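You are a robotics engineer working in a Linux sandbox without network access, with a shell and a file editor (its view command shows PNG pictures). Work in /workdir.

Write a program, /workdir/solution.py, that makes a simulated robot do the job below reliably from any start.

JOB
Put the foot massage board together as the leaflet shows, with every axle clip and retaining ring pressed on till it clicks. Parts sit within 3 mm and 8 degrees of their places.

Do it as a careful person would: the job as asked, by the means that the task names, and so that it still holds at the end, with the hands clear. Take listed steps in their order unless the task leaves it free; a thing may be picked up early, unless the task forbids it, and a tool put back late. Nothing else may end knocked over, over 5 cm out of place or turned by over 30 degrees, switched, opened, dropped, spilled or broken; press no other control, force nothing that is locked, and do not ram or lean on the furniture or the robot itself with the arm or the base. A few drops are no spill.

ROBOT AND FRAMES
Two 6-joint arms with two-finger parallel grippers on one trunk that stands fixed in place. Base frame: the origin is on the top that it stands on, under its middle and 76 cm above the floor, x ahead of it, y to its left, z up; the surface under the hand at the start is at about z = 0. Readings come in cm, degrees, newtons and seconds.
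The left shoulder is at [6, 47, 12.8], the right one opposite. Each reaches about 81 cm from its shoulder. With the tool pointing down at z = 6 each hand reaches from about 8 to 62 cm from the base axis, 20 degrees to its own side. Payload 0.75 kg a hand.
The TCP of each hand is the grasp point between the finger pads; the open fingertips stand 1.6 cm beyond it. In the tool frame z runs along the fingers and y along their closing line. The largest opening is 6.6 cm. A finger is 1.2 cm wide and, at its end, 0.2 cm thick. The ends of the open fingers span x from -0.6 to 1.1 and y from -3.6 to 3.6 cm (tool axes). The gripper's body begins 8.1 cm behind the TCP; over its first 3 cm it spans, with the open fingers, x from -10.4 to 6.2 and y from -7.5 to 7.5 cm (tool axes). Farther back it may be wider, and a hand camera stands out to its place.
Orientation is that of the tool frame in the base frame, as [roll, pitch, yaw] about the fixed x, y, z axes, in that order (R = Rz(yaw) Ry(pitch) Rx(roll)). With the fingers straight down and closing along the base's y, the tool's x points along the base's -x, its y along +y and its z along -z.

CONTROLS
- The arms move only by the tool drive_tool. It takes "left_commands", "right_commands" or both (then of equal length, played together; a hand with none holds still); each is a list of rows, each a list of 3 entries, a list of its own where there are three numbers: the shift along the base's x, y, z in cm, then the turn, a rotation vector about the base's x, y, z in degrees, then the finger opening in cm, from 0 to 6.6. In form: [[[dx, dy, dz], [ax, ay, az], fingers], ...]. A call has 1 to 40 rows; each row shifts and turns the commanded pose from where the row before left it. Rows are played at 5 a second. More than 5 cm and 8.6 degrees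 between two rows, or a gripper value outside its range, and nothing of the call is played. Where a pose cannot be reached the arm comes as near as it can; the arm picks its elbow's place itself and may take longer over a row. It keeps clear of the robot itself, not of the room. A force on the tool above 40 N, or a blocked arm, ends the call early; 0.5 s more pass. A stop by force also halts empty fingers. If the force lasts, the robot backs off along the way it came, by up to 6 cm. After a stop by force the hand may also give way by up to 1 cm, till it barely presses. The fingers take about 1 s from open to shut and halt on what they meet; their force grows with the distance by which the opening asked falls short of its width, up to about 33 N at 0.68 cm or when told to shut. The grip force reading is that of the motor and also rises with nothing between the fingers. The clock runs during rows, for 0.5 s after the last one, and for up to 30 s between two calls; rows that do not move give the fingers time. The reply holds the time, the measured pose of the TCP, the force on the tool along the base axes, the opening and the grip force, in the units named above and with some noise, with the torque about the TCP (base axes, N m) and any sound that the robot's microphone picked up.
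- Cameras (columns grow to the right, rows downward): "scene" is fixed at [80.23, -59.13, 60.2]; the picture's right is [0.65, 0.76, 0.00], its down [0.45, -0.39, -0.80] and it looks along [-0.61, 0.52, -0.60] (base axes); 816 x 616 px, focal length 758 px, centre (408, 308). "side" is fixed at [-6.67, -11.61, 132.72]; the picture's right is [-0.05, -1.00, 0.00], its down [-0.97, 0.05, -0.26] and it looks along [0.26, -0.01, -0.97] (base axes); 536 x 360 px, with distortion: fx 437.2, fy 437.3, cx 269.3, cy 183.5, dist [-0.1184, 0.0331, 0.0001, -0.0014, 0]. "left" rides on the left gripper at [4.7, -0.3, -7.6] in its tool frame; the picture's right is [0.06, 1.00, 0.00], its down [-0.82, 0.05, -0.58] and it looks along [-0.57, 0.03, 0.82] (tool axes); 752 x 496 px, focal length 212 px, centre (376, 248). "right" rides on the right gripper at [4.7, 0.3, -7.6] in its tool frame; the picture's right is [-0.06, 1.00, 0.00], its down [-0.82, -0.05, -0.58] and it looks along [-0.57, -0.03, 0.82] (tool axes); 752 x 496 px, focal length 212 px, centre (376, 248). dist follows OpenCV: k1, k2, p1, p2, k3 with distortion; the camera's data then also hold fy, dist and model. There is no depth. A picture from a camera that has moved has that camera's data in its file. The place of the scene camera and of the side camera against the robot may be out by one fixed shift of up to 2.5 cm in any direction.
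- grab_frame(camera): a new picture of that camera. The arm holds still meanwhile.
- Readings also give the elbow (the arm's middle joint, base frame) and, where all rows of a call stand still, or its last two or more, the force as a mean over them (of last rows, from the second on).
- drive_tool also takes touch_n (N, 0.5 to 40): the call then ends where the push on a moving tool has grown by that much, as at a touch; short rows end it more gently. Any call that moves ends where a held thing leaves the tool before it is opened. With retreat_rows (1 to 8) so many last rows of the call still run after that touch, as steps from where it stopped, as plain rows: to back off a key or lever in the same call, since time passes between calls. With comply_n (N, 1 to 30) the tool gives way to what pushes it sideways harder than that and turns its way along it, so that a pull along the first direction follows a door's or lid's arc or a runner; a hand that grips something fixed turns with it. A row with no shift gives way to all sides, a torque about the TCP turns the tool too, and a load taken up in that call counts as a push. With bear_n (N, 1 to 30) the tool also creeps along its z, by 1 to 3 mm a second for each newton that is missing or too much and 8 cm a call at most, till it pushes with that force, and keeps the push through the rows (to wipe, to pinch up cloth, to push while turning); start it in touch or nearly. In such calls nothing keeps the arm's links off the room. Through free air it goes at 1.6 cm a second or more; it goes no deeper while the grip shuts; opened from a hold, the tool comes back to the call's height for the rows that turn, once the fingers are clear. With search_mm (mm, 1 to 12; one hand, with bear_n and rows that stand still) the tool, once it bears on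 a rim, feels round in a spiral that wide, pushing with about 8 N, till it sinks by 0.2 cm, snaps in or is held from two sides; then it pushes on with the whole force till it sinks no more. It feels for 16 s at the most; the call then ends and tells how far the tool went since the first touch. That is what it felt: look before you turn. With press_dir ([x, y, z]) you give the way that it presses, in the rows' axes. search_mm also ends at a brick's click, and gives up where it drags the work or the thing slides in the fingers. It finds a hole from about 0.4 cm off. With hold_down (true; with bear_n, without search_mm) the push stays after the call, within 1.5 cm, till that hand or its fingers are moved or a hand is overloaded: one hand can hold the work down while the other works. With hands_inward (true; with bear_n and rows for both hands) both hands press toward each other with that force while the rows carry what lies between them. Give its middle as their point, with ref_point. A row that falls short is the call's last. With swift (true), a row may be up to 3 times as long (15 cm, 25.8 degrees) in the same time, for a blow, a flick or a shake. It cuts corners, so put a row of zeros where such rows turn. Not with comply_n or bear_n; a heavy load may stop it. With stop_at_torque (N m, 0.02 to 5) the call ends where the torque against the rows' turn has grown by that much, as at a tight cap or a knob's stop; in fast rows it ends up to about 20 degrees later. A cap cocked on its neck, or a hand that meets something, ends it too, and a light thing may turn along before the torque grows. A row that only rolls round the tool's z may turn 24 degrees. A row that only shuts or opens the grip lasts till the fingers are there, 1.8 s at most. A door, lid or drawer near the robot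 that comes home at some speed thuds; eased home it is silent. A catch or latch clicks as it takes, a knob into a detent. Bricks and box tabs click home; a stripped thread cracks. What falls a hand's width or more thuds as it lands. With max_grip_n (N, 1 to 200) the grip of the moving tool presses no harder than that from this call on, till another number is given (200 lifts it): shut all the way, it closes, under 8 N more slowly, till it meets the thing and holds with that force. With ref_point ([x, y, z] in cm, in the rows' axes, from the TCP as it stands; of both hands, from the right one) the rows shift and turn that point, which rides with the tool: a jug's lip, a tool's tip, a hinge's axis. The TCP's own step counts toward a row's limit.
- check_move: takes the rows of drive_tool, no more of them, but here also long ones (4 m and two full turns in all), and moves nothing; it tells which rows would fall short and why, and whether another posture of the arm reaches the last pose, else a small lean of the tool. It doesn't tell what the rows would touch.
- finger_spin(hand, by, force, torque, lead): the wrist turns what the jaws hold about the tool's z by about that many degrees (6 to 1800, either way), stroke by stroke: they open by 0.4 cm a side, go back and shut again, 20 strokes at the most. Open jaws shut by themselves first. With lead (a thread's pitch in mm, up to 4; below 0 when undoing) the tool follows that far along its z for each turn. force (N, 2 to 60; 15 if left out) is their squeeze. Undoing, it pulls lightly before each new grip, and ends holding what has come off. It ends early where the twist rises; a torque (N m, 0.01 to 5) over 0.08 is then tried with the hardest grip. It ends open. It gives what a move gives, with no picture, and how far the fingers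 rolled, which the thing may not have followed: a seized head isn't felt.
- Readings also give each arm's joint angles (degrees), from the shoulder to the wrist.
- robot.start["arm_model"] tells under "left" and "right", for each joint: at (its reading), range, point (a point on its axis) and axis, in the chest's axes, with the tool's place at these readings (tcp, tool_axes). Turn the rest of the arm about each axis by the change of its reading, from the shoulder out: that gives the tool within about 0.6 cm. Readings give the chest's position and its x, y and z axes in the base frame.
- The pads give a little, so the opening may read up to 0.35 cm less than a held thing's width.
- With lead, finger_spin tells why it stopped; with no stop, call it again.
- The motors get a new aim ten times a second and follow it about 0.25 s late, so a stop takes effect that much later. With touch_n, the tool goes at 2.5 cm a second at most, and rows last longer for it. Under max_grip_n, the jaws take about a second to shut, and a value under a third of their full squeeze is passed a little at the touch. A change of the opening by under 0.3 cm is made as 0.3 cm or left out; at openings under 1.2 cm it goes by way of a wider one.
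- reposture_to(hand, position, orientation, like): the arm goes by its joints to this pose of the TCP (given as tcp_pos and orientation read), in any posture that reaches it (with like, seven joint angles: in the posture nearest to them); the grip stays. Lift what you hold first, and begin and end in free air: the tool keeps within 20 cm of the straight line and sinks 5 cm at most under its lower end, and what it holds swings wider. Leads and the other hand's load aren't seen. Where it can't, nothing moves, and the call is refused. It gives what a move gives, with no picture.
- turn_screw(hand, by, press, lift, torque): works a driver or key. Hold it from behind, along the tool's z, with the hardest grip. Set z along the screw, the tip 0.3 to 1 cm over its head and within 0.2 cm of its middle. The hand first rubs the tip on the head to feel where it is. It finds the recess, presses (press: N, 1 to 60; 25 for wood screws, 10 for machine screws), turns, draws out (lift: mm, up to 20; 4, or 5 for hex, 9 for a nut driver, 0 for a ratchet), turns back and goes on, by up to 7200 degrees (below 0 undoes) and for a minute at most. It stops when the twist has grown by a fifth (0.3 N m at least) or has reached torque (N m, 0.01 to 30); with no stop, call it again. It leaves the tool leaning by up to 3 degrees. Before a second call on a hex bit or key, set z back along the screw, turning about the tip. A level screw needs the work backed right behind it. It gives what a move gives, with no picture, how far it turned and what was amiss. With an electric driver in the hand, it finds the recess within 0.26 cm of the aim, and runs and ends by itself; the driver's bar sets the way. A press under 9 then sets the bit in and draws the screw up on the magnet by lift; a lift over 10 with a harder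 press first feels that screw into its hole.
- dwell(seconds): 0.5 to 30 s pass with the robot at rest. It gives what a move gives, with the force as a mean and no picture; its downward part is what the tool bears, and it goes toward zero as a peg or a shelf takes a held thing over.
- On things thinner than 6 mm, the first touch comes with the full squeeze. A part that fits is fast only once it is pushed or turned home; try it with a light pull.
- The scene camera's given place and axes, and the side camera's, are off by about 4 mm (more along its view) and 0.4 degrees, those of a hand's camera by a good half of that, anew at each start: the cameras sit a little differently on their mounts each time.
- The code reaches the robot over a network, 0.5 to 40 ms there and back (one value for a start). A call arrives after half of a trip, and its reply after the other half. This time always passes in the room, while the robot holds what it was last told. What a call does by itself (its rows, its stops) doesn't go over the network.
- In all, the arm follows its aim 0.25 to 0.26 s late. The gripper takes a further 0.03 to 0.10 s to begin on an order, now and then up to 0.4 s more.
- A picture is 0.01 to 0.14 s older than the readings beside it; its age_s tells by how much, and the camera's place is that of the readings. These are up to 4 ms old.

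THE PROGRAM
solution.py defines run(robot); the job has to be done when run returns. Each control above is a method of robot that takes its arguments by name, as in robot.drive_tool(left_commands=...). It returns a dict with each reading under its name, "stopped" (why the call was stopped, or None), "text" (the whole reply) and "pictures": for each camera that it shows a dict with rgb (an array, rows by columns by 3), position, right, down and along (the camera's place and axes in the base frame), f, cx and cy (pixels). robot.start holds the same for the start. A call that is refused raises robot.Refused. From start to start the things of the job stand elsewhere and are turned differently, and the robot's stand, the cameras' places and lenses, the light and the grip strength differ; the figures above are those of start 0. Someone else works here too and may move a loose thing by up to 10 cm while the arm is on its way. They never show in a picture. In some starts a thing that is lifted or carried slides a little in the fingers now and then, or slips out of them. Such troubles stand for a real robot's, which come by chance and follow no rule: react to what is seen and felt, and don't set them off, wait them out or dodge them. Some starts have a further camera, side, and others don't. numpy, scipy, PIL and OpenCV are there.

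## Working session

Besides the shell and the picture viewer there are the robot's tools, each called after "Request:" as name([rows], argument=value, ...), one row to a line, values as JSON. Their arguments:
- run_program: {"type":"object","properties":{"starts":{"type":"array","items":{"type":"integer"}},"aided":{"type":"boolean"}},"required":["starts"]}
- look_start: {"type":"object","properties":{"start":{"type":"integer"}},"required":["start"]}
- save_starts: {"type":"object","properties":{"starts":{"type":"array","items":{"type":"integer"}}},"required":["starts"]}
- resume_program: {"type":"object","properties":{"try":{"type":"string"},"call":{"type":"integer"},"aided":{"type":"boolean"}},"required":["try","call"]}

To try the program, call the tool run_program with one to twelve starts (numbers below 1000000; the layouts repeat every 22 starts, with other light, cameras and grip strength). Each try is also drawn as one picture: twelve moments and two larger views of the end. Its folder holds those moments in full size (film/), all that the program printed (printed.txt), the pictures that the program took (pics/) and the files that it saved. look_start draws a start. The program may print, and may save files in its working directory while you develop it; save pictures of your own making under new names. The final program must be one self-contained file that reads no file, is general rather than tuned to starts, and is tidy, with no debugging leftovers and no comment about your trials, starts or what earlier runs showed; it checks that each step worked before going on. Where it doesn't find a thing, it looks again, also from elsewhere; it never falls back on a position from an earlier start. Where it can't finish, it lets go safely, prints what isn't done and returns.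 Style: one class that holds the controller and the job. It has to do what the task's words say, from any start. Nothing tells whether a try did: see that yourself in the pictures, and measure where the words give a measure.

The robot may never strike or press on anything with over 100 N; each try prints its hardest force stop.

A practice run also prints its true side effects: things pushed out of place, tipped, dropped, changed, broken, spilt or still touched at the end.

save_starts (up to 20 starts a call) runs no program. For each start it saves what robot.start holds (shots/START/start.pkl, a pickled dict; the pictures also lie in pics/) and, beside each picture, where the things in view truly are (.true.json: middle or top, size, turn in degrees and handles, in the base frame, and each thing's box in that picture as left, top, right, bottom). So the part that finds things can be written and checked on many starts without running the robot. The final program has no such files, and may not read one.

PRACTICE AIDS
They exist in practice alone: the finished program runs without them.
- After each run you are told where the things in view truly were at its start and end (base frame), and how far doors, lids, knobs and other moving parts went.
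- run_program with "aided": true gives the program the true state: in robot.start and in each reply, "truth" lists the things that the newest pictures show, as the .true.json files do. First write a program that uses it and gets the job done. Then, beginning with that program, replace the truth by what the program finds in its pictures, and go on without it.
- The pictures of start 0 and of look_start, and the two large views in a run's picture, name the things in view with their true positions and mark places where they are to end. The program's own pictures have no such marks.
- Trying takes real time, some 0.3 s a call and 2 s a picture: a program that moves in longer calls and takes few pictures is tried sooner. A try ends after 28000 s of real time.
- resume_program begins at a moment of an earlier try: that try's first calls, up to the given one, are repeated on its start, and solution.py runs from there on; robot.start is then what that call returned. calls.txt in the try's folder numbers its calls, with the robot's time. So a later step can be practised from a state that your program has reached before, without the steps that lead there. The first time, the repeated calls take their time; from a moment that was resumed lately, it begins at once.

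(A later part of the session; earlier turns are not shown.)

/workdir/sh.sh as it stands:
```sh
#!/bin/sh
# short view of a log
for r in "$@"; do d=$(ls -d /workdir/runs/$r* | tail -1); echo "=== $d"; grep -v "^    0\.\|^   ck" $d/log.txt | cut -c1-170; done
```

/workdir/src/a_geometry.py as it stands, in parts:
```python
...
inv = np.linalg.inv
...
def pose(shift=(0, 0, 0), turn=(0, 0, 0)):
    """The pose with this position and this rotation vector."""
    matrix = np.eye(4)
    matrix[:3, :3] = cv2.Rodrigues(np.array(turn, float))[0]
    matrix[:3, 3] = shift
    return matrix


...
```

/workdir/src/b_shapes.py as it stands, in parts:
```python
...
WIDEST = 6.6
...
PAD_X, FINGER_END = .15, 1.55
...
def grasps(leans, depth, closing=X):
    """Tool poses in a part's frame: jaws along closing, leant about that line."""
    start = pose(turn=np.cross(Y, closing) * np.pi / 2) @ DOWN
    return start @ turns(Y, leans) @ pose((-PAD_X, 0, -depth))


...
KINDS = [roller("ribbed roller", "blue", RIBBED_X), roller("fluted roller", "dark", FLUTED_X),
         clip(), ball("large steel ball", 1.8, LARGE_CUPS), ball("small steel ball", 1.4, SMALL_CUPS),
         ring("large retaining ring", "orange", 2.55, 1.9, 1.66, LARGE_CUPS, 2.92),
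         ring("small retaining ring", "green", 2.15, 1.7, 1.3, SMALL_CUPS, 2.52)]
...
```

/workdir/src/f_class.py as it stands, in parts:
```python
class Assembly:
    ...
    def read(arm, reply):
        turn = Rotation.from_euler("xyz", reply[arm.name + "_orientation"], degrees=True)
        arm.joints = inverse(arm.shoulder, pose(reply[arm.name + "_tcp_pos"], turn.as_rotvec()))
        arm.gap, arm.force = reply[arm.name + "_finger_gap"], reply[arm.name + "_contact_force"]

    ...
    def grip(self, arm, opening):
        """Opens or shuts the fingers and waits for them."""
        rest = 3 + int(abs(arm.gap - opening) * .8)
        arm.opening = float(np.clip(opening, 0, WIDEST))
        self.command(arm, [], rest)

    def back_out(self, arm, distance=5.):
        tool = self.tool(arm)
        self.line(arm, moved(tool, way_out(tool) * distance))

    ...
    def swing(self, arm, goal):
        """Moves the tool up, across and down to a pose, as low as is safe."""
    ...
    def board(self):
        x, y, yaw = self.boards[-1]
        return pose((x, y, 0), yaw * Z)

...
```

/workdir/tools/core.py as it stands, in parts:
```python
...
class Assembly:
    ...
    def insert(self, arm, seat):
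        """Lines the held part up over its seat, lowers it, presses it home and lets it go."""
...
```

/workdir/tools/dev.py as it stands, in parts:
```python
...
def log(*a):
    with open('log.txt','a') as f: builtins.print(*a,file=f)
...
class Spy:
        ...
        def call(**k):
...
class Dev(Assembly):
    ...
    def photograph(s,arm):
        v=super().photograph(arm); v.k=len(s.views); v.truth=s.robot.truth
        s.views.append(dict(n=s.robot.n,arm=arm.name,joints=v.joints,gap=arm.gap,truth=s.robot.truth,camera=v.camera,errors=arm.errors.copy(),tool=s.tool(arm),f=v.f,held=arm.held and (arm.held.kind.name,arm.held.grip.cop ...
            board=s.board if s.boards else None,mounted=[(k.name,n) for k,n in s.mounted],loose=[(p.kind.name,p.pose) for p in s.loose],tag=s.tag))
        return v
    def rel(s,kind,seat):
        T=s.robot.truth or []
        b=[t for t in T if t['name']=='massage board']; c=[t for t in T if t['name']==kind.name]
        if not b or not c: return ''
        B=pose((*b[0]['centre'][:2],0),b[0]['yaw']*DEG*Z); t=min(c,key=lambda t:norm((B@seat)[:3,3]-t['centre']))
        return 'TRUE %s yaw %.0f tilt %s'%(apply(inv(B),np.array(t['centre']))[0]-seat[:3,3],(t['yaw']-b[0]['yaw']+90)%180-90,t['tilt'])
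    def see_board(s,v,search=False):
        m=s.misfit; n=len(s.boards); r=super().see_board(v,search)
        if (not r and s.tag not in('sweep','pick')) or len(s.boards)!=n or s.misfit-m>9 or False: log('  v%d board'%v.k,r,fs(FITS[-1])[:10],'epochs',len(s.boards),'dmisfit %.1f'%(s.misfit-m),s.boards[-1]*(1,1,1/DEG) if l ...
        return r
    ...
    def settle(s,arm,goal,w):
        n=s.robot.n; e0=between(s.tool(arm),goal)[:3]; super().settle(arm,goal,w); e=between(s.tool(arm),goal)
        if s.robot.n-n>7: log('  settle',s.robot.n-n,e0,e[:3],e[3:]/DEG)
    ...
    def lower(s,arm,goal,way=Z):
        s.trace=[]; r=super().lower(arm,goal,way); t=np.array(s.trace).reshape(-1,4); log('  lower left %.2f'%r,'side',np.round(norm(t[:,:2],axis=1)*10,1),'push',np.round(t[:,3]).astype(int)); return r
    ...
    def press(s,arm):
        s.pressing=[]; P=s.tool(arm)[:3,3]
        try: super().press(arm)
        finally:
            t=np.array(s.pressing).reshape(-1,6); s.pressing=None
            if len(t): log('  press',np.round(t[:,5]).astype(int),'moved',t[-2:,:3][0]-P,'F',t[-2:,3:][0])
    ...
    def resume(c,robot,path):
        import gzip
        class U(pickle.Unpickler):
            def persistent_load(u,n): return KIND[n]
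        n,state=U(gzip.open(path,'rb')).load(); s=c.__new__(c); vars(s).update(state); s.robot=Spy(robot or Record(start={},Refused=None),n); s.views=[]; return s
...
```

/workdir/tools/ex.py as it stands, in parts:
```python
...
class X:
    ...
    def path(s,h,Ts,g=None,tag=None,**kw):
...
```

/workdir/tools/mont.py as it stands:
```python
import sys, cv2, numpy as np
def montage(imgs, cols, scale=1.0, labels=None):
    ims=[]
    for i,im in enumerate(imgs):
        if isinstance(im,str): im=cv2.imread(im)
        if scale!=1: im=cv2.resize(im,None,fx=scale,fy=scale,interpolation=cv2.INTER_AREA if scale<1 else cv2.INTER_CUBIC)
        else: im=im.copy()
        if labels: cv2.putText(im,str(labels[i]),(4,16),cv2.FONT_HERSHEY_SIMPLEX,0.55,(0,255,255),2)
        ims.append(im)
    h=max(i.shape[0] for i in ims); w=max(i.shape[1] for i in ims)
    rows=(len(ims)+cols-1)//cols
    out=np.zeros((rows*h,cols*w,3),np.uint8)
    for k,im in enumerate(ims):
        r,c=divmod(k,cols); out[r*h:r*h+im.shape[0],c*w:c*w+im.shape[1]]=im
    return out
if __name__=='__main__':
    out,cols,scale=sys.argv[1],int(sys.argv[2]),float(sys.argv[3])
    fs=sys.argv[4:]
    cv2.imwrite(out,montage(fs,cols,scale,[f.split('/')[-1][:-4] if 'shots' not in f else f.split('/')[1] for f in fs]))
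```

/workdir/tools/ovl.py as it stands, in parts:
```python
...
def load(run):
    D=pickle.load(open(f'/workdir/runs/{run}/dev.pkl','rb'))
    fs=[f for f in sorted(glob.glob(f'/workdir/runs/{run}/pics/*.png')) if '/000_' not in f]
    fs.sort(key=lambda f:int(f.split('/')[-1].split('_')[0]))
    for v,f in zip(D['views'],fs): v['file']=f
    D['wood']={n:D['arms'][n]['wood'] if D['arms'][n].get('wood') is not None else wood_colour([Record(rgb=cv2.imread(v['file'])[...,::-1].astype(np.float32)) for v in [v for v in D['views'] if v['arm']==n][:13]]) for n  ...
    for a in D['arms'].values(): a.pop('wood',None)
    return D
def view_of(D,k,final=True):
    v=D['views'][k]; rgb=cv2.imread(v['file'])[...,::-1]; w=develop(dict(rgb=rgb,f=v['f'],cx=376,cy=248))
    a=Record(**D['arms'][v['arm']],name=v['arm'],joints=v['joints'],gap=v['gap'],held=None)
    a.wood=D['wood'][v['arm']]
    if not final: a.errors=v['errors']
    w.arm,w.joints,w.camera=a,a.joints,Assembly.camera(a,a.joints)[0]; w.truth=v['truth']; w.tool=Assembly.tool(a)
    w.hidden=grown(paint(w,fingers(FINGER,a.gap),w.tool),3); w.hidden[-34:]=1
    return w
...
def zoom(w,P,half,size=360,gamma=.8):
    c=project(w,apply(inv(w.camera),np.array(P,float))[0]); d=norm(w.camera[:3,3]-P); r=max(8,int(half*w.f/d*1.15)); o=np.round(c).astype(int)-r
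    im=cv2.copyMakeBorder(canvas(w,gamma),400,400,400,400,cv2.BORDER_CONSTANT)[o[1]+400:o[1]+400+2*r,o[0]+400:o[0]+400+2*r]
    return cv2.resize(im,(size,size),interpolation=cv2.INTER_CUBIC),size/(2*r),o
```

```bash
cd /workdir && ./sh.sh 017_start8 | awk '/## axle clip 0/{p=1} /## large steel ball 0/{p=0} p'
```

```text
## axle clip 0 t=215
 pick left [21.25 19.66  1.66] cost 2.53 lean 10 w3.1 call 130
  lower left -0.02 side [0.6 0.5 0.1 0.2 0.1 0.3] push [5 4 5 5 6 5]
  v41 held 0.91 n62 h-0.54 [-0.15  0.02  0.  ] [-0.57  1.44 -0.61] gap 2.96 
 insert left lean 9 call 144
  v42 held 0.97 n62 h0.07 [ 0.09  0.01 -0.06] [-1.31 -3.38 -0.08] gap 2.96 TRUE [0.1  0.16 3.33] yaw 0 tilt 2
  v43 held 0.81 n54 h0.21 [-0.   -0.    0.08] [ 0.31  0.84 -0.73] gap 2.96 TRUE [-0.1   0.15  1.63] yaw 0 tilt 4
  lower left 0.17 side [0.8 1.1 1.  1.5 1.2 1.1 1. ] push [ 4  5  1  2  7 14 14]
   [call 161] heard: snap
  press [11 16  6] moved [-0.08  0.   -0.08] F [  6.5 -19.4  16.1]
## axle clip 1 t=261
 pick left [21.23 15.21  1.58] cost 1.71 lean 0 w3.1 call 165
  v44 board True 0.89 n131  epochs 2 dmisfit 1.1 [ 30.3  -11.5  -91.29]
  lower left -0.02 side [0.4 1.  0.6 0.5 0.5 0.4] push [6 6 4 6 5 5]
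  v45 held 0.99 n70 h-0.82 [-0.08  0.04 -0.13] [-0.16  0.41 -0.51] gap 2.94 
 insert left lean 0 call 180
  v46 held 0.93 n67 h0.23 [-0.02  0.01  0.02] [-0.27 -2.08  0.13] gap 2.94 TRUE [ 0.09 -0.15  3.73] yaw 0 tilt 1
  v47 held 1.00 n66 h0.12 [ 0.07 -0.02 -0.17] [-0.05 -2.34 -0.18] gap 2.94 TRUE [-0.02 -0.05  1.93] yaw 1 tilt 1
  lower left 1.41 side [1.4 1.4] push [12 16]
 !! SETBACK the axle clip did not go down into its seat call 187
 insert left lean 4 call 189
  v48 held 1.00 n71 h-0.82 [-0.04  0.01  0.12] [-0.45  3.49 -0.58] gap 2.94 TRUE [-0.02  0.15  4.73] yaw 0 tilt 4
  v49 held 0.85 n57 h-0.53 [ 0.   -0.01 -0.02] [ 0.05 -3.67  0.19] gap 2.94 TRUE [-0.03  0.25  1.63] yaw 0 tilt 1
  lower left 0.46 side [1.7 0.4 1.  1.1 1. ] push [ 5  6  8 13 19]
  press [21 20 22 25 28 27 31 34 11] moved [-0.02  0.02 -0.06] F [ 0.3 -8.7 34.3]
  v50 seated False 1.00 n110 h-0.75 [-0.15 -0.04  0.06] [-1.82 12.99  0.5 ] TRUE [ 0.08 -0.05  0.13] yaw 1 tilt 0
 !! SETBACK the axle clip does not sit in its seat call 219
stock 11 missing 0 call 258 sightings 62 epochs 2
 pick right [25.19 -1.65  4.58] cost 4.55 lean 12 w3.1 call 258
  lower left -0.01 side [0.1 0.7 0.6 0.2 0.5 0.2] push [5 4 4 4 4 5]
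  v70 held 1.00 n70 h-0.32 [-0.07 -0.03 -0.29] [-0.52  1.58  0.36] gap 2.98 
 insert right lean 8 call 274
  v71 held 1.00 n66 h-0.33 [ 0.02 -0.01 -0.03] [-0.32 -0.24 -0.07] gap 2.98 TRUE [0.08 0.05 4.13] yaw 1 tilt 2
  v72 held 0.92 n61 h-0.25 [ 0.04  0.01 -0.06] [ 0.07 -0.44  0.12] gap 2.98 TRUE [-0.02  0.15  1.83] yaw 1 tilt 1
  lower left 0.17 side [0.9 1.3 0.7 0.9 0.9] push [ 5  4  4 10 13]
   [call 290] heard: snap
  press [15 17 19 19  4] moved [-0.05 -0.01 -0.11] F [-0.5  4.2 18.7]
## axle clip 2 t=439
 pick right [31.11 12.86  1.74] cost 5.14 lean 20 w3.1 call 294
  lower left -0.20 side [1.6 1.1 1.4 1.5 0.3] push [2 1 1 3 4]
  v74 held 1.00 n60 h0.03 [-0.08  0.   -0.04] [ 0.26 -1.13 -0.41] gap 2.96 
 insert right lean 21 call 308
  v75 held 1.00 n61 h0.02 [ 0.01  0.   -0.01] [-0.09  0.16 -0.11] gap 2.96 TRUE [0.1  0.18 4.13] yaw 0 tilt 1
  v76 held 1.00 n61 h0.04 [ 0.01  0.   -0.03] [-0.44 -0.33 -0.18] gap 2.96 TRUE [0.   0.18 1.93] yaw 0 tilt 1
  lower left 0.08 side [0.7 0.3 1.2 1.1 1.  1.2] push [ 5  5  5  8 10 11]
   [call 336] stopped in row 2 (right hand): the force on the tool passed its limit at 40 N (the readings are from after the stop); the commanded pose is now the measured
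  press [15 18 17 20 24 27 30 32 29 32] moved [ 0.   -0.02 -0.03] F [-0.4  2.4 29.2]
 !! SETBACK stopped in row 2 (right hand): the force on the tool passed its limit at 40 N (the reading call 336
 insert right lean 22 call 338
  v77 held 1.00 n61 h-0.01 [ 0. -0.  0.] [-0.01  0.28 -0.11] gap 2.96 TRUE [0.1  0.28 3.93] yaw 0 tilt 1
  v78 held 1.00 n61 h0.00 [-0.  0. -0.] [-0.19 -0.18 -0.06] gap 2.96 TRUE [0.11 0.08 2.13] yaw 0 tilt 1
  lower left 0.09 side [0.7 0.4 1.1 1.1 1.1 1.1] push [ 5  6  5  6  8 10]
  press [13 16 18 20 23 25 25 28 31 37  5] moved [ 0.03 -0.04 -0.05] F [ 2.1  8.5 37.2]
  v79 seated True 0.91 n100 h0.33 [-0.04 -0.06 -0.15] [-4.53  1.17 -1.59] TRUE [ 0.01 -0.02  0.13] yaw -1 tilt 0
 press_home call 365
  lower left 0.35 side [0.9 1.  0.9] push [ 4  5 12]
  press [16 16 18 22 26 25 28 34  7] moved [-0.01 -0.02 -0.1 ] F [10.6 10.4 33.9]
 press_home call 384
  lower left 0.22 side [0.2 0.5 0.7] push [ 5 11 14]
  press [13 16 17 21 24 26 30 34  3] moved [-0.03 -0.02 -0.02] F [ 7.8 11.6 34.1]
 press_home call 405
  lower left 0.24 side [0.2 0.2 0.4] push [ 5  8 14]
  press [14 16 20 15 20 25 30 30 27 37  2] moved [-0.02 -0.   -0.01] F [ 4.4  6.6 36.9]
 !! SETBACK the axle clip did not click call 427
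stock 10 missing 0 call 468 sightings 88 epochs 2
 pick right [35.94 -8.36  3.85] cost 4.62 lean 2 w3.1 call 468
  lower left -0.13 side [1.2 0.6 0.1 0.2 0.4 0.3 0.4] push [3 4 5 5 5 5 4]
  v102 held 0.99 n66 h0.22 [-0.07 -0.01 -0.24] [-2.36 -1.75  1.12] gap 2.96 
 insert right lean 3 call 483
  v103 held 0.97 n67 h0.07 [ 0.04 -0.02 -0.06] [-0.96  0.68 -0.56] gap 2.96 TRUE [-0.08 -0.22  4.43] yaw 2 tilt 3
  v104 held 0.97 n67 h0.10 [ 0.02 -0.01 -0.04] [-0.48 -1.3  -0.15] gap 2.96 TRUE [-0.09 -0.02  2.03] yaw 2 tilt 2
  lower left -0.02 side [0.8 0.3 0.6 0.5] push [4 4 4 4]
   [call 497] heard: snap
  press [ 6  8 16 17 -7] moved [ 0.05  0.   -0.17] F [ 6.4  7.1 17.2]
## axle clip 3 t=738
 pick right [20.78  5.91  1.64] cost 8.94 lean 31 w3.1 call 501
  lower left 0.06 side [0.6 0.6 0.5 1.2 1.3] push [4 5 4 4 6]
  v106 held 0.91 n81 h-0.38 [-0.03 -0.04 -0.18] [ 0.51 -0.99  0.28] gap 2.96 
 insert right lean 61 call 517
  v107 held 0.89 n84 h-0.21 [0.02 0.02 0.08] [-0.44 -0.03 -0.44] gap 2.96 TRUE [0.18 0.18 4.73] yaw 0 tilt 2
  v108 held 0.88 n85 h-0.18 [ 0.03 -0.05 -0.07] [-0.46  1.82 -0.25] gap 2.96 TRUE [0.08 0.08 2.03] yaw 0 tilt 0
  lower left 1.86 side [1.3] push [33]
 !! SETBACK the axle clip did not go down into its seat call 530
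 insert right lean 60 call 532
  v109 held 0.92 n87 h-0.33 [0.   0.01 0.01] [-0.49 -1.51 -0.27] gap 2.96 TRUE [0.18 0.28 4.13] yaw 1 tilt 2
  v110 held 0.92 n87 h-0.16 [ 0.01 -0.01 -0.02] [-0.93  1.88 -0.42] gap 2.96 TRUE [0.08 0.08 2.03] yaw 1 tilt 1
  lower left 1.74 side [0.6] push [21]
 !! SETBACK the axle clip did not go down into its seat call 540
 insert right lean 59 call 542
  v111 held 0.93 n90 h-0.31 [-0. -0. -0.] [ 0.22 -2.22  0.11] gap 2.96 TRUE [0.18 0.18 4.03] yaw 2 tilt 3
  v112 held 0.93 n89 h-0.16 [ 0.01 -0.   -0.01] [-0.24  2.17 -0.24] gap 2.96 TRUE [0.18 0.18 2.13] yaw 1 tilt 1
  lower left 0.17 side [0.7 0.7 1.6 1.6 1.5] push [ 7  5  9 11 14]
   [call 561] heard: snap
  press [17 19 21 24 25 28  6] moved [-0.02  0.02 -0.26] F [-3.7  4.3 27.9]
```

```bash
cd /workdir && cat > /tmp/d4.py <<'E'
import sys,os; sys.path.insert(0,'/workdir/tools'); os.chdir('/tmp')
from ovl import *
D=load('017_start8'); k=KINDS[2]
ims=[];L=[]
for i,seat in ((43,0),(49,1),(50,1),(72,1),(76,2),(78,2),(79,2),(80,2),(81,2),(82,2),(101,2),(104,2)):
    w=view_of(D,i,False); v=D['views'][i]; P=(v['board']@k.seats[seat])[:3,3]+(0,0,.8)
    im,s,o=zoom(w,P,3.2,380,.55); ims.append(im); L.append('%d %s'%(i,v['tag']))
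    print(i,[(t['name'][:6],t['centre']) for t in v['truth'] if 'roller' in t['name'] or 'board' in t['name']])
cv2.imwrite('/tmp/a.png',montage(ims,4,labels=L))
E
python /tmp/d4.py; sed -n '/^32[0-9] /p;/^33[0-7] /p;/^37[0-9] /p;/^38[0-2] /p' runs/017_start8/trace.txt | cut -c1-190
```

```text
43 [('massag', [30.3, -12.0, 2.4]), ('ribbed', [30.5, -2.0, 4.1]), ('fluted', [30.4, -8.5, 4.1])]
49 [('massag', [30.3, -11.8, 2.4]), ('ribbed', [30.8, -1.8, 4.1]), ('fluted', [30.3, -8.4, 4.1]), ('roller', [28.5, 13.0, 0.7])]
50 [('massag', [30.3, -11.8, 2.4]), ('ribbed', [30.7, -1.8, 4.1]), ('fluted', [30.3, -8.4, 4.1])]
72 [('massag', [30.3, -11.8, 2.4]), ('ribbed', [30.7, -1.8, 4.1]), ('fluted', [30.3, -8.4, 4.1]), ('roller', [28.5, 13.0, 0.7])]
76 [('massag', [30.3, -11.8, 2.4]), ('ribbed', [30.7, -1.9, 4.1]), ('fluted', [30.3, -8.4, 4.1]), ('massag', [53.4, -8.4, 13.3])]
78 [('massag', [30.3, -11.8, 2.4]), ('ribbed', [30.7, -1.9, 4.1]), ('fluted', [30.2, -8.3, 4.1]), ('massag', [53.4, -8.4, 13.3])]
79 [('massag', [30.3, -11.8, 2.4]), ('ribbed', [30.7, -1.9, 4.1]), ('fluted', [30.2, -8.3, 4.1]), ('massag', [53.4, -8.4, 13.3])]
80 [('massag', [30.3, -11.8, 2.4]), ('ribbed', [30.7, -1.9, 4.1]), ('fluted', [30.2, -8.3, 4.1]), ('massag', [53.4, -8.4, 13.3])]
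81 [('massag', [30.3, -11.8, 2.4]), ('ribbed', [30.7, -1.9, 4.1]), ('fluted', [30.2, -8.3, 4.1]), ('massag', [53.4, -8.4, 13.3])]
82 [('massag', [30.3, -11.8, 2.4]), ('ribbed', [30.7, -1.9, 4.1]), ('fluted', [30.2, -8.3, 4.1]), ('massag', [53.4, -8.4, 13.3])]
101 [('massag', [30.3, -11.8, 2.4]), ('ribbed', [30.7, -1.9, 4.1]), ('fluted', [30.2, -8.3, 4.1]), ('massag', [53.4, -8.4, 13.3])]
104 [('massag', [30.3, -11.8, 2.4]), ('ribbed', [30.7, -1.9, 4.1]), ('fluted', [30.2, -8.3, 4.1]), ('massag', [53.4, -8.4, 13.3])]
320 r rows 2 sum [-0.18 -0.29 -0.83] [-0.44  0.27 -0.03] 0.0 pos [35.53, -8.76, 6.07] F [0.7, 1.6, 4.6] q [59.6, 24.7, 0.0, 90.2, -21.1, 58.5, -110.9] gap 2.96
321 r rows 2 sum [-0.01 -0.06 -0.39] [-0.1  -0.08  0.05] 0.0 pos [35.46, -8.79, 5.59] F [1.9, 4.5, 4.6] q [59.6, 25.0, 0.0, 90.7, -21.2, 57.7, -110.7] gap 2.96
322 r rows 2 sum [ 0.03 -0.02 -0.41] [-0.01 -0.02 -0.06] 0.0 pos [35.39, -8.74, 5.32] F [1.8, 2.1, 5.0] q [59.7, 25.2, 0.0, 91.0, -21.3, 57.3, -110.4] gap 2.96
323 r rows 2 sum [ 0.17 -0.13 -0.13] [ 0.   -0.01 -0.26] 0.0 pos [35.41, -8.74, 5.28] F [-2.4, 0.6, 8.0] q [59.7, 25.3, 0.0, 91.0, -21.4, 57.2, -110.3] gap 2.96
324 r rows 2 sum [ 0.09 -0.09 -0.1 ] [-0.02 -0.03 -0.19] 0.0 pos [35.42, -8.74, 5.27] F [-2.8, 2.6, 10.5] q [59.7, 25.3, 0.0, 91.0, -21.4, 57.2, -110.2] gap 2.96
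325 r rows 2 sum [ 0.07 -0.07 -0.08] [-0.   -0.   -0.14] 0.0 pos [35.41, -8.72, 5.27] F [-2.4, 3.2, 11.3] q [59.7, 25.3, 0.0, 91.1, -21.4, 57.1, -110.2] gap 2.96
326 r rows 2 sum [-0.13 -0.12 -0.36] [-0.35  0.4  -0.1 ] 0.0 pos [35.42, -8.72, 5.26] F [-1.7, 4.8, 15.2] q [59.7, 25.2, 0.0, 91.2, -21.5, 56.9, -110.2] gap 2.96
327 r rows 2 sum [-0.13 -0.12 -0.35] [-0.35  0.4  -0.1 ] 0.0 pos [35.42, -8.72, 5.25] F [-0.9, 6.4, 17.9] q [59.7, 25.1, 0.0, 91.3, -21.6, 56.7, -109.8] gap 2.96
328 r rows 2 sum [-0.13 -0.12 -0.35] [-0.35  0.4  -0.1 ] 0.0 pos [35.42, -8.73, 5.25] F [-3.1, 1.5, 17.2] q [59.7, 25.1, 0.0, 91.4, -21.6, 56.7, -109.7] gap 2.96
329 r rows 2 sum [-0.13 -0.12 -0.35] [-0.35  0.4  -0.1 ] 0.0 pos [35.42, -8.73, 5.25] F [-2.1, 3.0, 20.0] q [59.8, 25.1, 0.0, 91.4, -21.7, 56.6, -109.7] gap 2.96
330 r rows 2 sum [-0.13 -0.13 -0.35] [-0.35  0.4  -0.1 ] 0.0 pos [35.42, -8.73, 5.24] F [0.8, 9.9, 23.8] q [59.7, 25.1, 0.0, 91.4, -21.7, 56.6, -109.7] gap 2.96
331 r rows 2 sum [-0.13 -0.13 -0.35] [-0.36  0.4  -0.1 ] 0.0 pos [35.42, -8.74, 5.24] F [0.7, 8.1, 26.7] q [59.7, 25.1, 0.0, 91.5, -21.7, 56.5, -109.7] gap 2.96
332 r rows 2 sum [-0.14 -0.13 -0.34] [-0.36  0.39 -0.11] 0.0 pos [35.42, -8.74, 5.24] F [2.0, 10.1, 30.0] q [59.7, 25.0, 0.0, 91.6, -21.7, 56.4, -109.6] gap 2.96
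333 r rows 2 sum [-0.14 -0.13 -0.34] [-0.36  0.39 -0.11] 0.0 pos [35.42, -8.74, 5.24] F [3.7, 12.4, 32.2] q [59.7, 25.0, 0.0, 91.6, -21.7, 56.4, -109.6] gap 2.96
334 r rows 2 sum [-0.14 -0.14 -0.34] [-0.36  0.39 -0.11] 0.0 pos [35.42, -8.74, 5.24] F [-0.4, 2.4, 29.2] q [59.7, 25.0, 0.0, 91.6, -21.7, 56.4, -109.6] gap 2.96
335 r rows 2 sum [-0.14 -0.14 -0.34] [-0.36  0.39 -0.11] 0.0 pos [35.42, -8.75, 5.24] F [2.2, 7.7, 32.1] q [59.7, 25.0, 0.0, 91.6, -21.7, 56.4, -109.6] gap 2.96
336 r rows 2 sum [-0.14 -0.14 -0.33] [-0.36  0.39 -0.11] 0.0 pos [35.41, -8.73, 5.27] F [1.6, 5.1, 4.4] q [59.7, 25.0, 0.0, 91.6, -21.7, 56.3, -109.6] gap 2.96
337 r rows 5 sum [0 0 0] [0 0 0] 0.0 pos [35.41, -8.73, 5.28] F [1.5, 3.9, 3.5] q [59.7, 24.9, 0.0, 91.7, -21.7, 56.3, -109.6] gap 2.96
370 r rows 2 sum [0.05 0.49 0.26] [ 0.59 -0.58  0.36] 0.0 pos [36.32, -8.61, 8.09] F [-11.1, -11.7, -0.8] q [45.3, 40.4, 0.0, 59.5, 15.9, 94.7, -137.3] gap 0.0
371 r rows 2 sum [-0.21 -0.24 -0.78] [-0.41  0.46  0.1 ] 0.0 pos [36.22, -8.61, 7.46] F [4.4, 3.1, 4.2] q [45.3, 40.4, 0.0, 60.7, 15.9, 93.5, -138.0] gap 0.0
372 r rows 2 sum [ 0.22 -0.15 -0.4 ] [ 0.02 -0.02 -0.32] 0.0 pos [36.23, -8.59, 7.39] F [-2.3, -1.2, 4.9] q [45.3, 40.4, 0.0, 60.8, 15.9, 93.2, -138.2] gap 0.0
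373 r rows 2 sum [ 0.07 -0.06 -0.4 ] [ 0.   -0.   -0.13] 0.0 pos [36.3, -8.56, 7.34] F [3.7, 3.4, 11.9] q [45.3, 40.4, 0.0, 60.8, 16.0, 93.0, -138.2] gap 0.0
374 r rows 2 sum [-0.01 -0.09 -0.34] [-0.37  0.14  0.01] 0.0 pos [36.3, -8.58, 7.25] F [8.1, 8.3, 16.4] q [45.2, 40.4, 0.0, 61.1, 16.3, 92.7, -138.2] gap 0.0
375 r rows 2 sum [-0.01 -0.09 -0.34] [-0.38  0.13  0.01] 0.0 pos [36.3, -8.58, 7.25] F [3.6, 4.1, 15.5] q [45.2, 40.4, 0.0, 61.2, 16.3, 92.7, -138.2] gap 0.0
376 r rows 2 sum [-0.01 -0.09 -0.34] [-0.38  0.13  0.01] 0.0 pos [36.3, -8.58, 7.25] F [0.0, 1.4, 17.6] q [45.2, 40.3, 0.0, 61.3, 16.3, 92.5, -138.3] gap 0.0
377 r rows 2 sum [-0.02 -0.1  -0.34] [-0.38  0.13  0.02] 0.0 pos [36.3, -8.58, 7.24] F [6.5, 7.0, 22.1] q [45.2, 40.3, 0.0, 61.3, 16.3, 92.5, -138.2] gap 0.0
378 r rows 2 sum [-0.02 -0.1  -0.34] [-0.38  0.14  0.02] 0.0 pos [36.3, -8.58, 7.24] F [7.3, 5.7, 26.4] q [45.2, 40.2, 0.0, 61.3, 16.3, 92.5, -138.2] gap 0.0
379 r rows 2 sum [-0.02 -0.1  -0.33] [-0.38  0.14  0.02] 0.0 pos [36.29, -8.58, 7.24] F [0.0, 0.9, 25.1] q [45.2, 40.1, 0.0, 61.5, 16.3, 92.3, -138.3] gap 0.0
380 r rows 2 sum [-0.02 -0.1  -0.33] [-0.38  0.14  0.02] 0.0 pos [36.29, -8.58, 7.24] F [2.0, 3.7, 27.9] q [45.2, 40.1, 0.0, 61.5, 16.2, 92.3, -138.3] gap 0.0
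381 r rows 2 sum [-0.02 -0.1  -0.33] [-0.38  0.14  0.02] 0.0 pos [36.29, -8.58, 7.24] F [10.6, 10.4, 33.9] q [45.2, 40.0, 0.0, 61.7, 16.2, 92.1, -138.3] gap 0.0
382 r rows 2 sum [0.17 0.95 3.79] [ 4.32 -2.1  -0.43] 0.0 pos [36.27, -8.58, 7.28] F [5.9, 4.9, 7.3] q [45.2, 39.9, 0.0, 61.8, 16.3, 92.0, -138.3] gap 0.0
```

View /tmp/a.png

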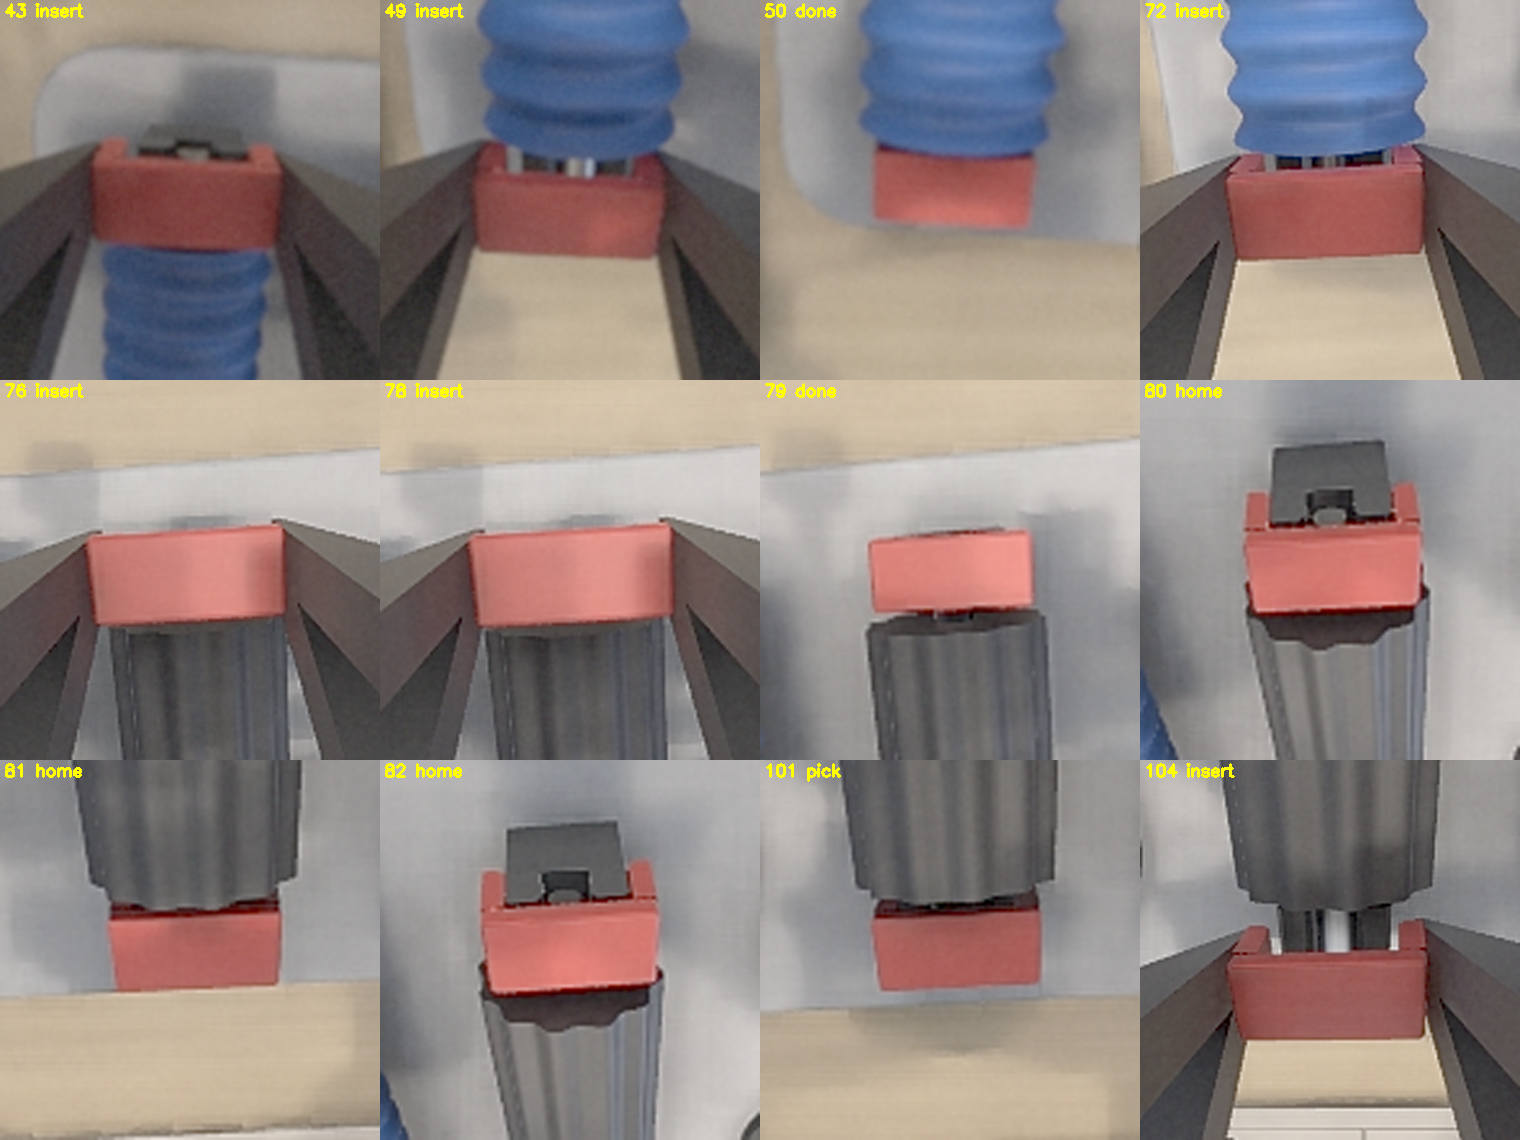

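```bash
cd /workdir && cat > tools/exp2.py <<'E'
from dev import *
def wake(robot,path):
    s=Dev.resume(robot,path)
    for a in s.arms:
        if a.name+'_tcp_pos' in robot.start: s.read(a,robot.start)
        a.lag=np.zeros(6); a.held=None; a.opening=WIDEST
    return s
def onto(s,kind,seat,lean=0,twin=0,closing=X,off=(0,0,0)):
    arm=s.arms[1]; arm.parked=False
    tip=seat@pose(off)@pose(kind.top*Z)@kind.twins[twin]@grasps((lean,),FINGER_END,closing)[0]
    s.grip(arm,WIDEST); s.swing(arm,pose(4*Z)@s.board@tip); v=s.photograph(arm); s.see_board(v); tool=v.board@tip
    log(s.rel(kind,seat))
    s.grip(arm,0); s.settle(arm,pose(1.2*Z)@tool,.07); s.lower(arm,tool); return arm,tool
def raw(s,arm,rows,**k):
    r=s.call('drive_tool',**{arm.name+'_commands':rows},**k); s.read(arm,r); log('   raw',k,s.tool(arm)[:3,3],arm.force,r['stopped'],s.clicked); return r
E
cat > solution.py <<'E'
import sys; sys.path.insert(0,'/workdir/tools')
from exp2 import *
def run(robot):
    s=wake(robot,'/workdir/runs/017_start8/ck_2_2.pkl'); k=KINDS[2]; seat=k.seats[2]; s.clicked=False
    arm,tool=onto(s,k,seat)
    s.press(arm)
    for n in (15,22,29):
        if not s.clicked: raw(s,arm,[[[0,0,0],[0,0,0],0]]*15,bear_n=n)
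    log('clicked',s.clicked)
E
```

```text
(no output)
```

Request:
resume_program(try="017_start8", call=364, aided=true)

```text
start 8: the program ran to its end; ended at 555 s after 17 calls; force stops 1, the hardest at 40 N; side effects: fm clip2 is still touched; picture: runs/019_start8/film.png
truly, at the start (base frame, cm): massage board middle [30.3, -12.0, 2.4], turned -92.0 degrees; ribbed roller middle [32.0, 9.1, 2.8], turned -90.0 degrees; fluted roller middle [32.0, 17.1, 2.8], turned -90.0 degrees; large steel ball middle [21.1, -32.8, 2.7], turned -81.0 degrees; large steel ball middle [21.0, -45.2, 2.7], turned -90.0 degrees; small steel ball middle [21.0, -39.0, 2.3], turned -90.0 degrees; small steel ball middle [28.5, -39.0, 2.3], turned -90.0 degrees; axle clip middle [21.5, 19.6, 1.8], turned 0.0 degrees; axle clip middle [21.5, 15.2, 1.8], turned 0.0 degrees; axle clip middle [21.5, 10.8, 1.8], turned 0.0 degrees; axle clip middle [20.8, 5.9, 1.6], turned -65.0 degrees; large retaining ring middle [28.5, -33.4, 1.8], turned -90.0 degrees; large retaining ring middle [35.9, -42.1, 1.8], turned 178.0 degrees; small retaining ring middle [37.5, -31.2, 1.7], turned -89.0 degrees; small retaining ring middle [27.7, -45.0, 1.7], turned -90.0 degrees; shorts middle [48.9, 55.9, 1.0], its own corners (two of the hem, then the upper outer ends) [[22.7, 65.6, 0.2], [27.7, 42.5, 0.2], [74.2, 48.8, 1.4], [68.7, 68.6, 0.2]], the middle of its top edge [72.2, 57.0, 0.6], 49% lying open
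truly, at the end (base frame, cm): massage board middle [30.3, -11.8, 2.4], turned -92.0 degrees; ribbed roller middle [30.7, -1.9, 4.1], turned -92.0 degrees; fluted roller middle [30.2, -8.3, 4.1], turned -92.0 degrees; large steel ball middle [21.1, -32.8, 2.7], turned -81.0 degrees; large steel ball middle [21.0, -45.2, 2.7], turned -90.0 degrees; small steel ball middle [21.0, -39.0, 2.3], turned -90.0 degrees; small steel ball middle [28.5, -39.0, 2.3], turned -90.0 degrees; axle clip middle [36.0, -2.0, 4.4], turned -90.0 degrees; axle clip middle [25.2, -1.7, 4.4], turned -91.0 degrees; axle clip middle [35.8, -8.5, 4.4], turned -93.0 degrees; axle clip middle [20.8, 5.9, 1.6], turned -65.0 degrees; large retaining ring middle [28.5, -33.4, 1.8], turned -90.0 degrees; large retaining ring middle [35.9, -42.1, 1.8], turned 178.0 degrees; small retaining ring middle [37.5, -31.2, 1.7], turned -89.0 degrees; small retaining ring middle [27.7, -45.0, 1.7], turned -90.0 degrees; massage board leaflet middle [53.4, -8.4, 13.3], turned -91.0 degrees
truly, parts that move: table box left latch turns from 0 (shut) to 150 (open) degrees: 148 at the start, 148 to 148 on the way, 148 at the end
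```

```bash
cd /workdir; cat $(ls -d runs/0* | tail -1)/log.txt
```

```text
TRUE [ 0.01 -0.02  0.13] yaw -1 tilt 0
  lower left 0.11 side [1.4 0.7 0.4 0.4 0.5] push [ 4  4  9 11 14]
   [call 310] heard: snap
  press [17 14 17 16  5] moved [-0.02 -0.06 -0.1 ] F [-2.5 -3.9 16. ]
clicked True
```

```bash
cd /workdir && cat > solution.py <<'E'
import sys; sys.path.insert(0,'/workdir/tools')
from exp2 import *
def run(robot):
    s=wake(robot,'/workdir/runs/017_start8/ck_2_2.pkl'); k=KINDS[2]; seat=k.seats[2]; s.clicked=False
    for kw in (dict(lean=20),dict(off=(0,.9,0)),dict(off=(0,.6,0)),dict(off=(1.2,0,0)),dict(lean=20,off=(0,-.4,0)),dict(off=(0,.3,0))):
        log('--',kw)
        try:
            arm,tool=onto(s,k,seat,**kw); log('tool z in board',(inv(s.board)@tool)[:3,2],'x',(inv(s.board)@tool)[:3,0])
            s.press(arm)
        except InterruptedError as e: log(e)
        s.back_out(arm)
        if s.clicked: break
    log('clicked',s.clicked)
E
```

```text
(no output)
```

Request:
resume_program(try="017_start8", call=364, aided=true)

```text
start 8: the program ran to its end; ended at 553 s after 15 calls; force stops 0; side effects: none; picture: runs/020_start8/film.png
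truly, at the start (base frame, cm): massage board middle [30.3, -12.0, 2.4], turned -92.0 degrees; ribbed roller middle [32.0, 9.1, 2.8], turned -90.0 degrees; fluted roller middle [32.0, 17.1, 2.8], turned -90.0 degrees; large steel ball middle [21.1, -32.8, 2.7], turned -81.0 degrees; large steel ball middle [21.0, -45.2, 2.7], turned -90.0 degrees; small steel ball middle [21.0, -39.0, 2.3], turned -90.0 degrees; small steel ball middle [28.5, -39.0, 2.3], turned -90.0 degrees; axle clip middle [21.5, 19.6, 1.8], turned 0.0 degrees; axle clip middle [21.5, 15.2, 1.8], turned 0.0 degrees; axle clip middle [21.5, 10.8, 1.8], turned 0.0 degrees; axle clip middle [20.8, 5.9, 1.6], turned -65.0 degrees; large retaining ring middle [28.5, -33.4, 1.8], turned -90.0 degrees; large retaining ring middle [35.9, -42.1, 1.8], turned 178.0 degrees; small retaining ring middle [37.5, -31.2, 1.7], turned -89.0 degrees; small retaining ring middle [27.7, -45.0, 1.7], turned -90.0 degrees; shorts middle [48.9, 55.9, 1.0], its own corners (two of the hem, then the upper outer ends) [[22.7, 65.6, 0.2], [27.7, 42.5, 0.2], [74.2, 48.8, 1.4], [68.7, 68.6, 0.2]], the middle of its top edge [72.2, 57.0, 0.6], 49% lying open
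truly, at the end (base frame, cm): massage board middle [30.3, -11.8, 2.4], turned -92.0 degrees; ribbed roller middle [30.7, -1.9, 4.1], turned -92.0 degrees; fluted roller middle [30.2, -8.3, 4.1], turned -92.0 degrees; large steel ball middle [21.1, -32.8, 2.7], turned -81.0 degrees; large steel ball middle [21.0, -45.2, 2.7], turned -90.0 degrees; small steel ball middle [21.0, -39.0, 2.3], turned -90.0 degrees; small steel ball middle [28.5, -39.0, 2.3], turned -90.0 degrees; axle clip middle [36.0, -2.0, 4.4], turned -90.0 degrees; axle clip middle [25.2, -1.7, 4.4], turned -91.0 degrees; axle clip middle [35.8, -8.5, 4.4], turned -92.0 degrees; axle clip middle [20.8, 5.9, 1.6], turned -65.0 degrees; large retaining ring middle [28.5, -33.4, 1.8], turned -90.0 degrees; large retaining ring middle [35.9, -42.1, 1.8], turned 178.0 degrees; small retaining ring middle [37.5, -31.2, 1.7], turned -89.0 degrees; small retaining ring middle [27.7, -45.0, 1.7], turned -90.0 degrees; massage board leaflet middle [53.4, -8.4, 13.3], turned -91.0 degrees
```

```bash
cd /workdir; cat $(ls -d runs/0* | tail -1)/log.txt
```

```text
-- {'lean': 20}
TRUE [ 0.01 -0.02  0.13] yaw -1 tilt 0
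  lower left 0.24 side [0.8 0.6 0.3 0.9 0.9] push [ 5  6  5 11 15]
tool z in board [-0.    0.34 -0.94] x [-0.    0.94  0.34]
   [call 307] heard: snap
  press [16  6] moved [-0.07 -0.03 -0.11] F [ 0.9  3.7 16.1]
clicked True
```

```bash
cd /workdir && sed -i 's/for kw in (dict(lean=20),/for kw in (dict(lean=-20),dict(lean=20,twin=1),/; s/dict(lean=20,off=(0,-.4,0))/dict(lean=-20,off=(0,-.4,0))/' solution.py; sed -n '/^39[0-9] /p;/^41[4-9] /p' runs/017_start8/trace.txt | cut -c1-190 | sed -n '3p;12p'
```

```text
392 r rows 2 sum [ 0.16  0.04 -0.47] [ 0.15 -0.41 -0.15] 0.0 pos [35.88, -8.67, 7.23] F [2.4, 2.4, 5.0] q [55.0, 26.4, 0.0, 83.1, -7.8, 66.1, 56.6] gap 0.0
415 r rows 2 sum [-0.01 -0.09 -0.34] [-0.38  0.13  0.01] 0.0 pos [36.35, -8.58, 7.24] F [2.0, 0.8, 13.6] q [45.1, 40.4, 0.0, 61.1, 16.2, 92.6, -138.0] gap 0.0
```

Request:
resume_program(try="017_start8", call=364, aided=true)

```text
start 8: the program ran to its end; ended at 592 s after 39 calls; force stops 1, the hardest at 40 N; side effects: none; picture: runs/021_start8/film.png
truly, at the start (base frame, cm): massage board middle [30.3, -12.0, 2.4], turned -92.0 degrees; ribbed roller middle [32.0, 9.1, 2.8], turned -90.0 degrees; fluted roller middle [32.0, 17.1, 2.8], turned -90.0 degrees; large steel ball middle [21.1, -32.8, 2.7], turned -81.0 degrees; large steel ball middle [21.0, -45.2, 2.7], turned -90.0 degrees; small steel ball middle [21.0, -39.0, 2.3], turned -90.0 degrees; small steel ball middle [28.5, -39.0, 2.3], turned -90.0 degrees; axle clip middle [21.5, 19.6, 1.8], turned 0.0 degrees; axle clip middle [21.5, 15.2, 1.8], turned 0.0 degrees; axle clip middle [21.5, 10.8, 1.8], turned 0.0 degrees; axle clip middle [20.8, 5.9, 1.6], turned -65.0 degrees; large retaining ring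 middle [28.5, -33.4, 1.8], turned -90.0 degrees; large retaining ring middle [35.9, -42.1, 1.8], turned 178.0 degrees; small retaining ring middle [37.5, -31.2, 1.7], turned -89.0 degrees; small retaining ring middle [27.7, -45.0, 1.7], turned -90.0 degrees; shorts middle [48.9, 55.9, 1.0], its own corners (two of the hem, then the upper outer ends) [[22.7, 65.6, 0.2], [27.7, 42.5, 0.2], [74.2, 48.8, 1.4], [68.7, 68.6, 0.2]], the middle of its top edge [72.2, 57.0, 0.6], 49% lying open
truly, at the end (base frame, cm): massage board middle [30.3, -11.8, 2.4], turned -92.0 degrees; ribbed roller middle [30.7, -1.9, 4.1], turned -92.0 degrees; fluted roller middle [30.2, -8.3, 4.1], turned -92.0 degrees; large steel ball middle [21.1, -32.8, 2.7], turned -81.0 degrees; large steel ball middle [21.0, -45.2, 2.7], turned -90.0 degrees; small steel ball middle [21.0, -39.0, 2.3], turned -90.0 degrees; small steel ball middle [28.5, -39.0, 2.3], turned -90.0 degrees; axle clip middle [36.0, -2.0, 4.4], turned -90.0 degrees; axle clip middle [25.2, -1.7, 4.4], turned -91.0 degrees; axle clip middle [35.8, -8.5, 4.4], turned -92.0 degrees; axle clip middle [20.8, 5.9, 1.6], turned -65.0 degrees; large retaining ring middle [28.5, -33.4, 1.8], turned -90.0 degrees; large retaining ring middle [35.9, -42.1, 1.8], turned 178.0 degrees; small retaining ring middle [37.5, -31.2, 1.7], turned -89.0 degrees; small retaining ring middle [27.7, -45.0, 1.7], turned -90.0 degrees; massage board leaflet middle [53.4, -8.4, 13.3], turned -91.0 degrees
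```

```bash
cd /workdir; cat $(ls -d runs/0* | tail -1)/log.txt
```

```text
-- {'lean': -20}
TRUE [ 0.01 -0.02  0.13] yaw -1 tilt 0
  lower left 0.22 side [1.  0.8 1.1] push [ 6 11 14]
tool z in board [ 0.   -0.34 -0.94] x [ 0.    0.94 -0.34]
   [call 312] stopped in row 2 (right hand): the force on the tool passed its limit at 40 N (the readings are from after the stop); the commanded pose is now the measured one
  press [14 18 18 23 26 28 27 29] moved [-0.02 -0.   -0.01] F [ 4.4  2.4 27.3]
stopped in row 2 (right hand): the force on the tool passed its limit at 40 N (the readings are from after the stop); the commanded pose is now the measured one
-- {'lean': 20, 'twin': 1}
TRUE [ 0.01 -0.02  0.13] yaw -1 tilt 0
  lower left 0.26 side [1.  0.9 0.6] push [ 4  7 11]
tool z in board [ 0.   -0.34 -0.94] x [-0.   -0.94  0.34]
   [call 331] heard: snap
  press [13 14 22 24  2] moved [-0.   -0.02 -0.14] F [ 8.3  6.5 23.9]
clicked True
```

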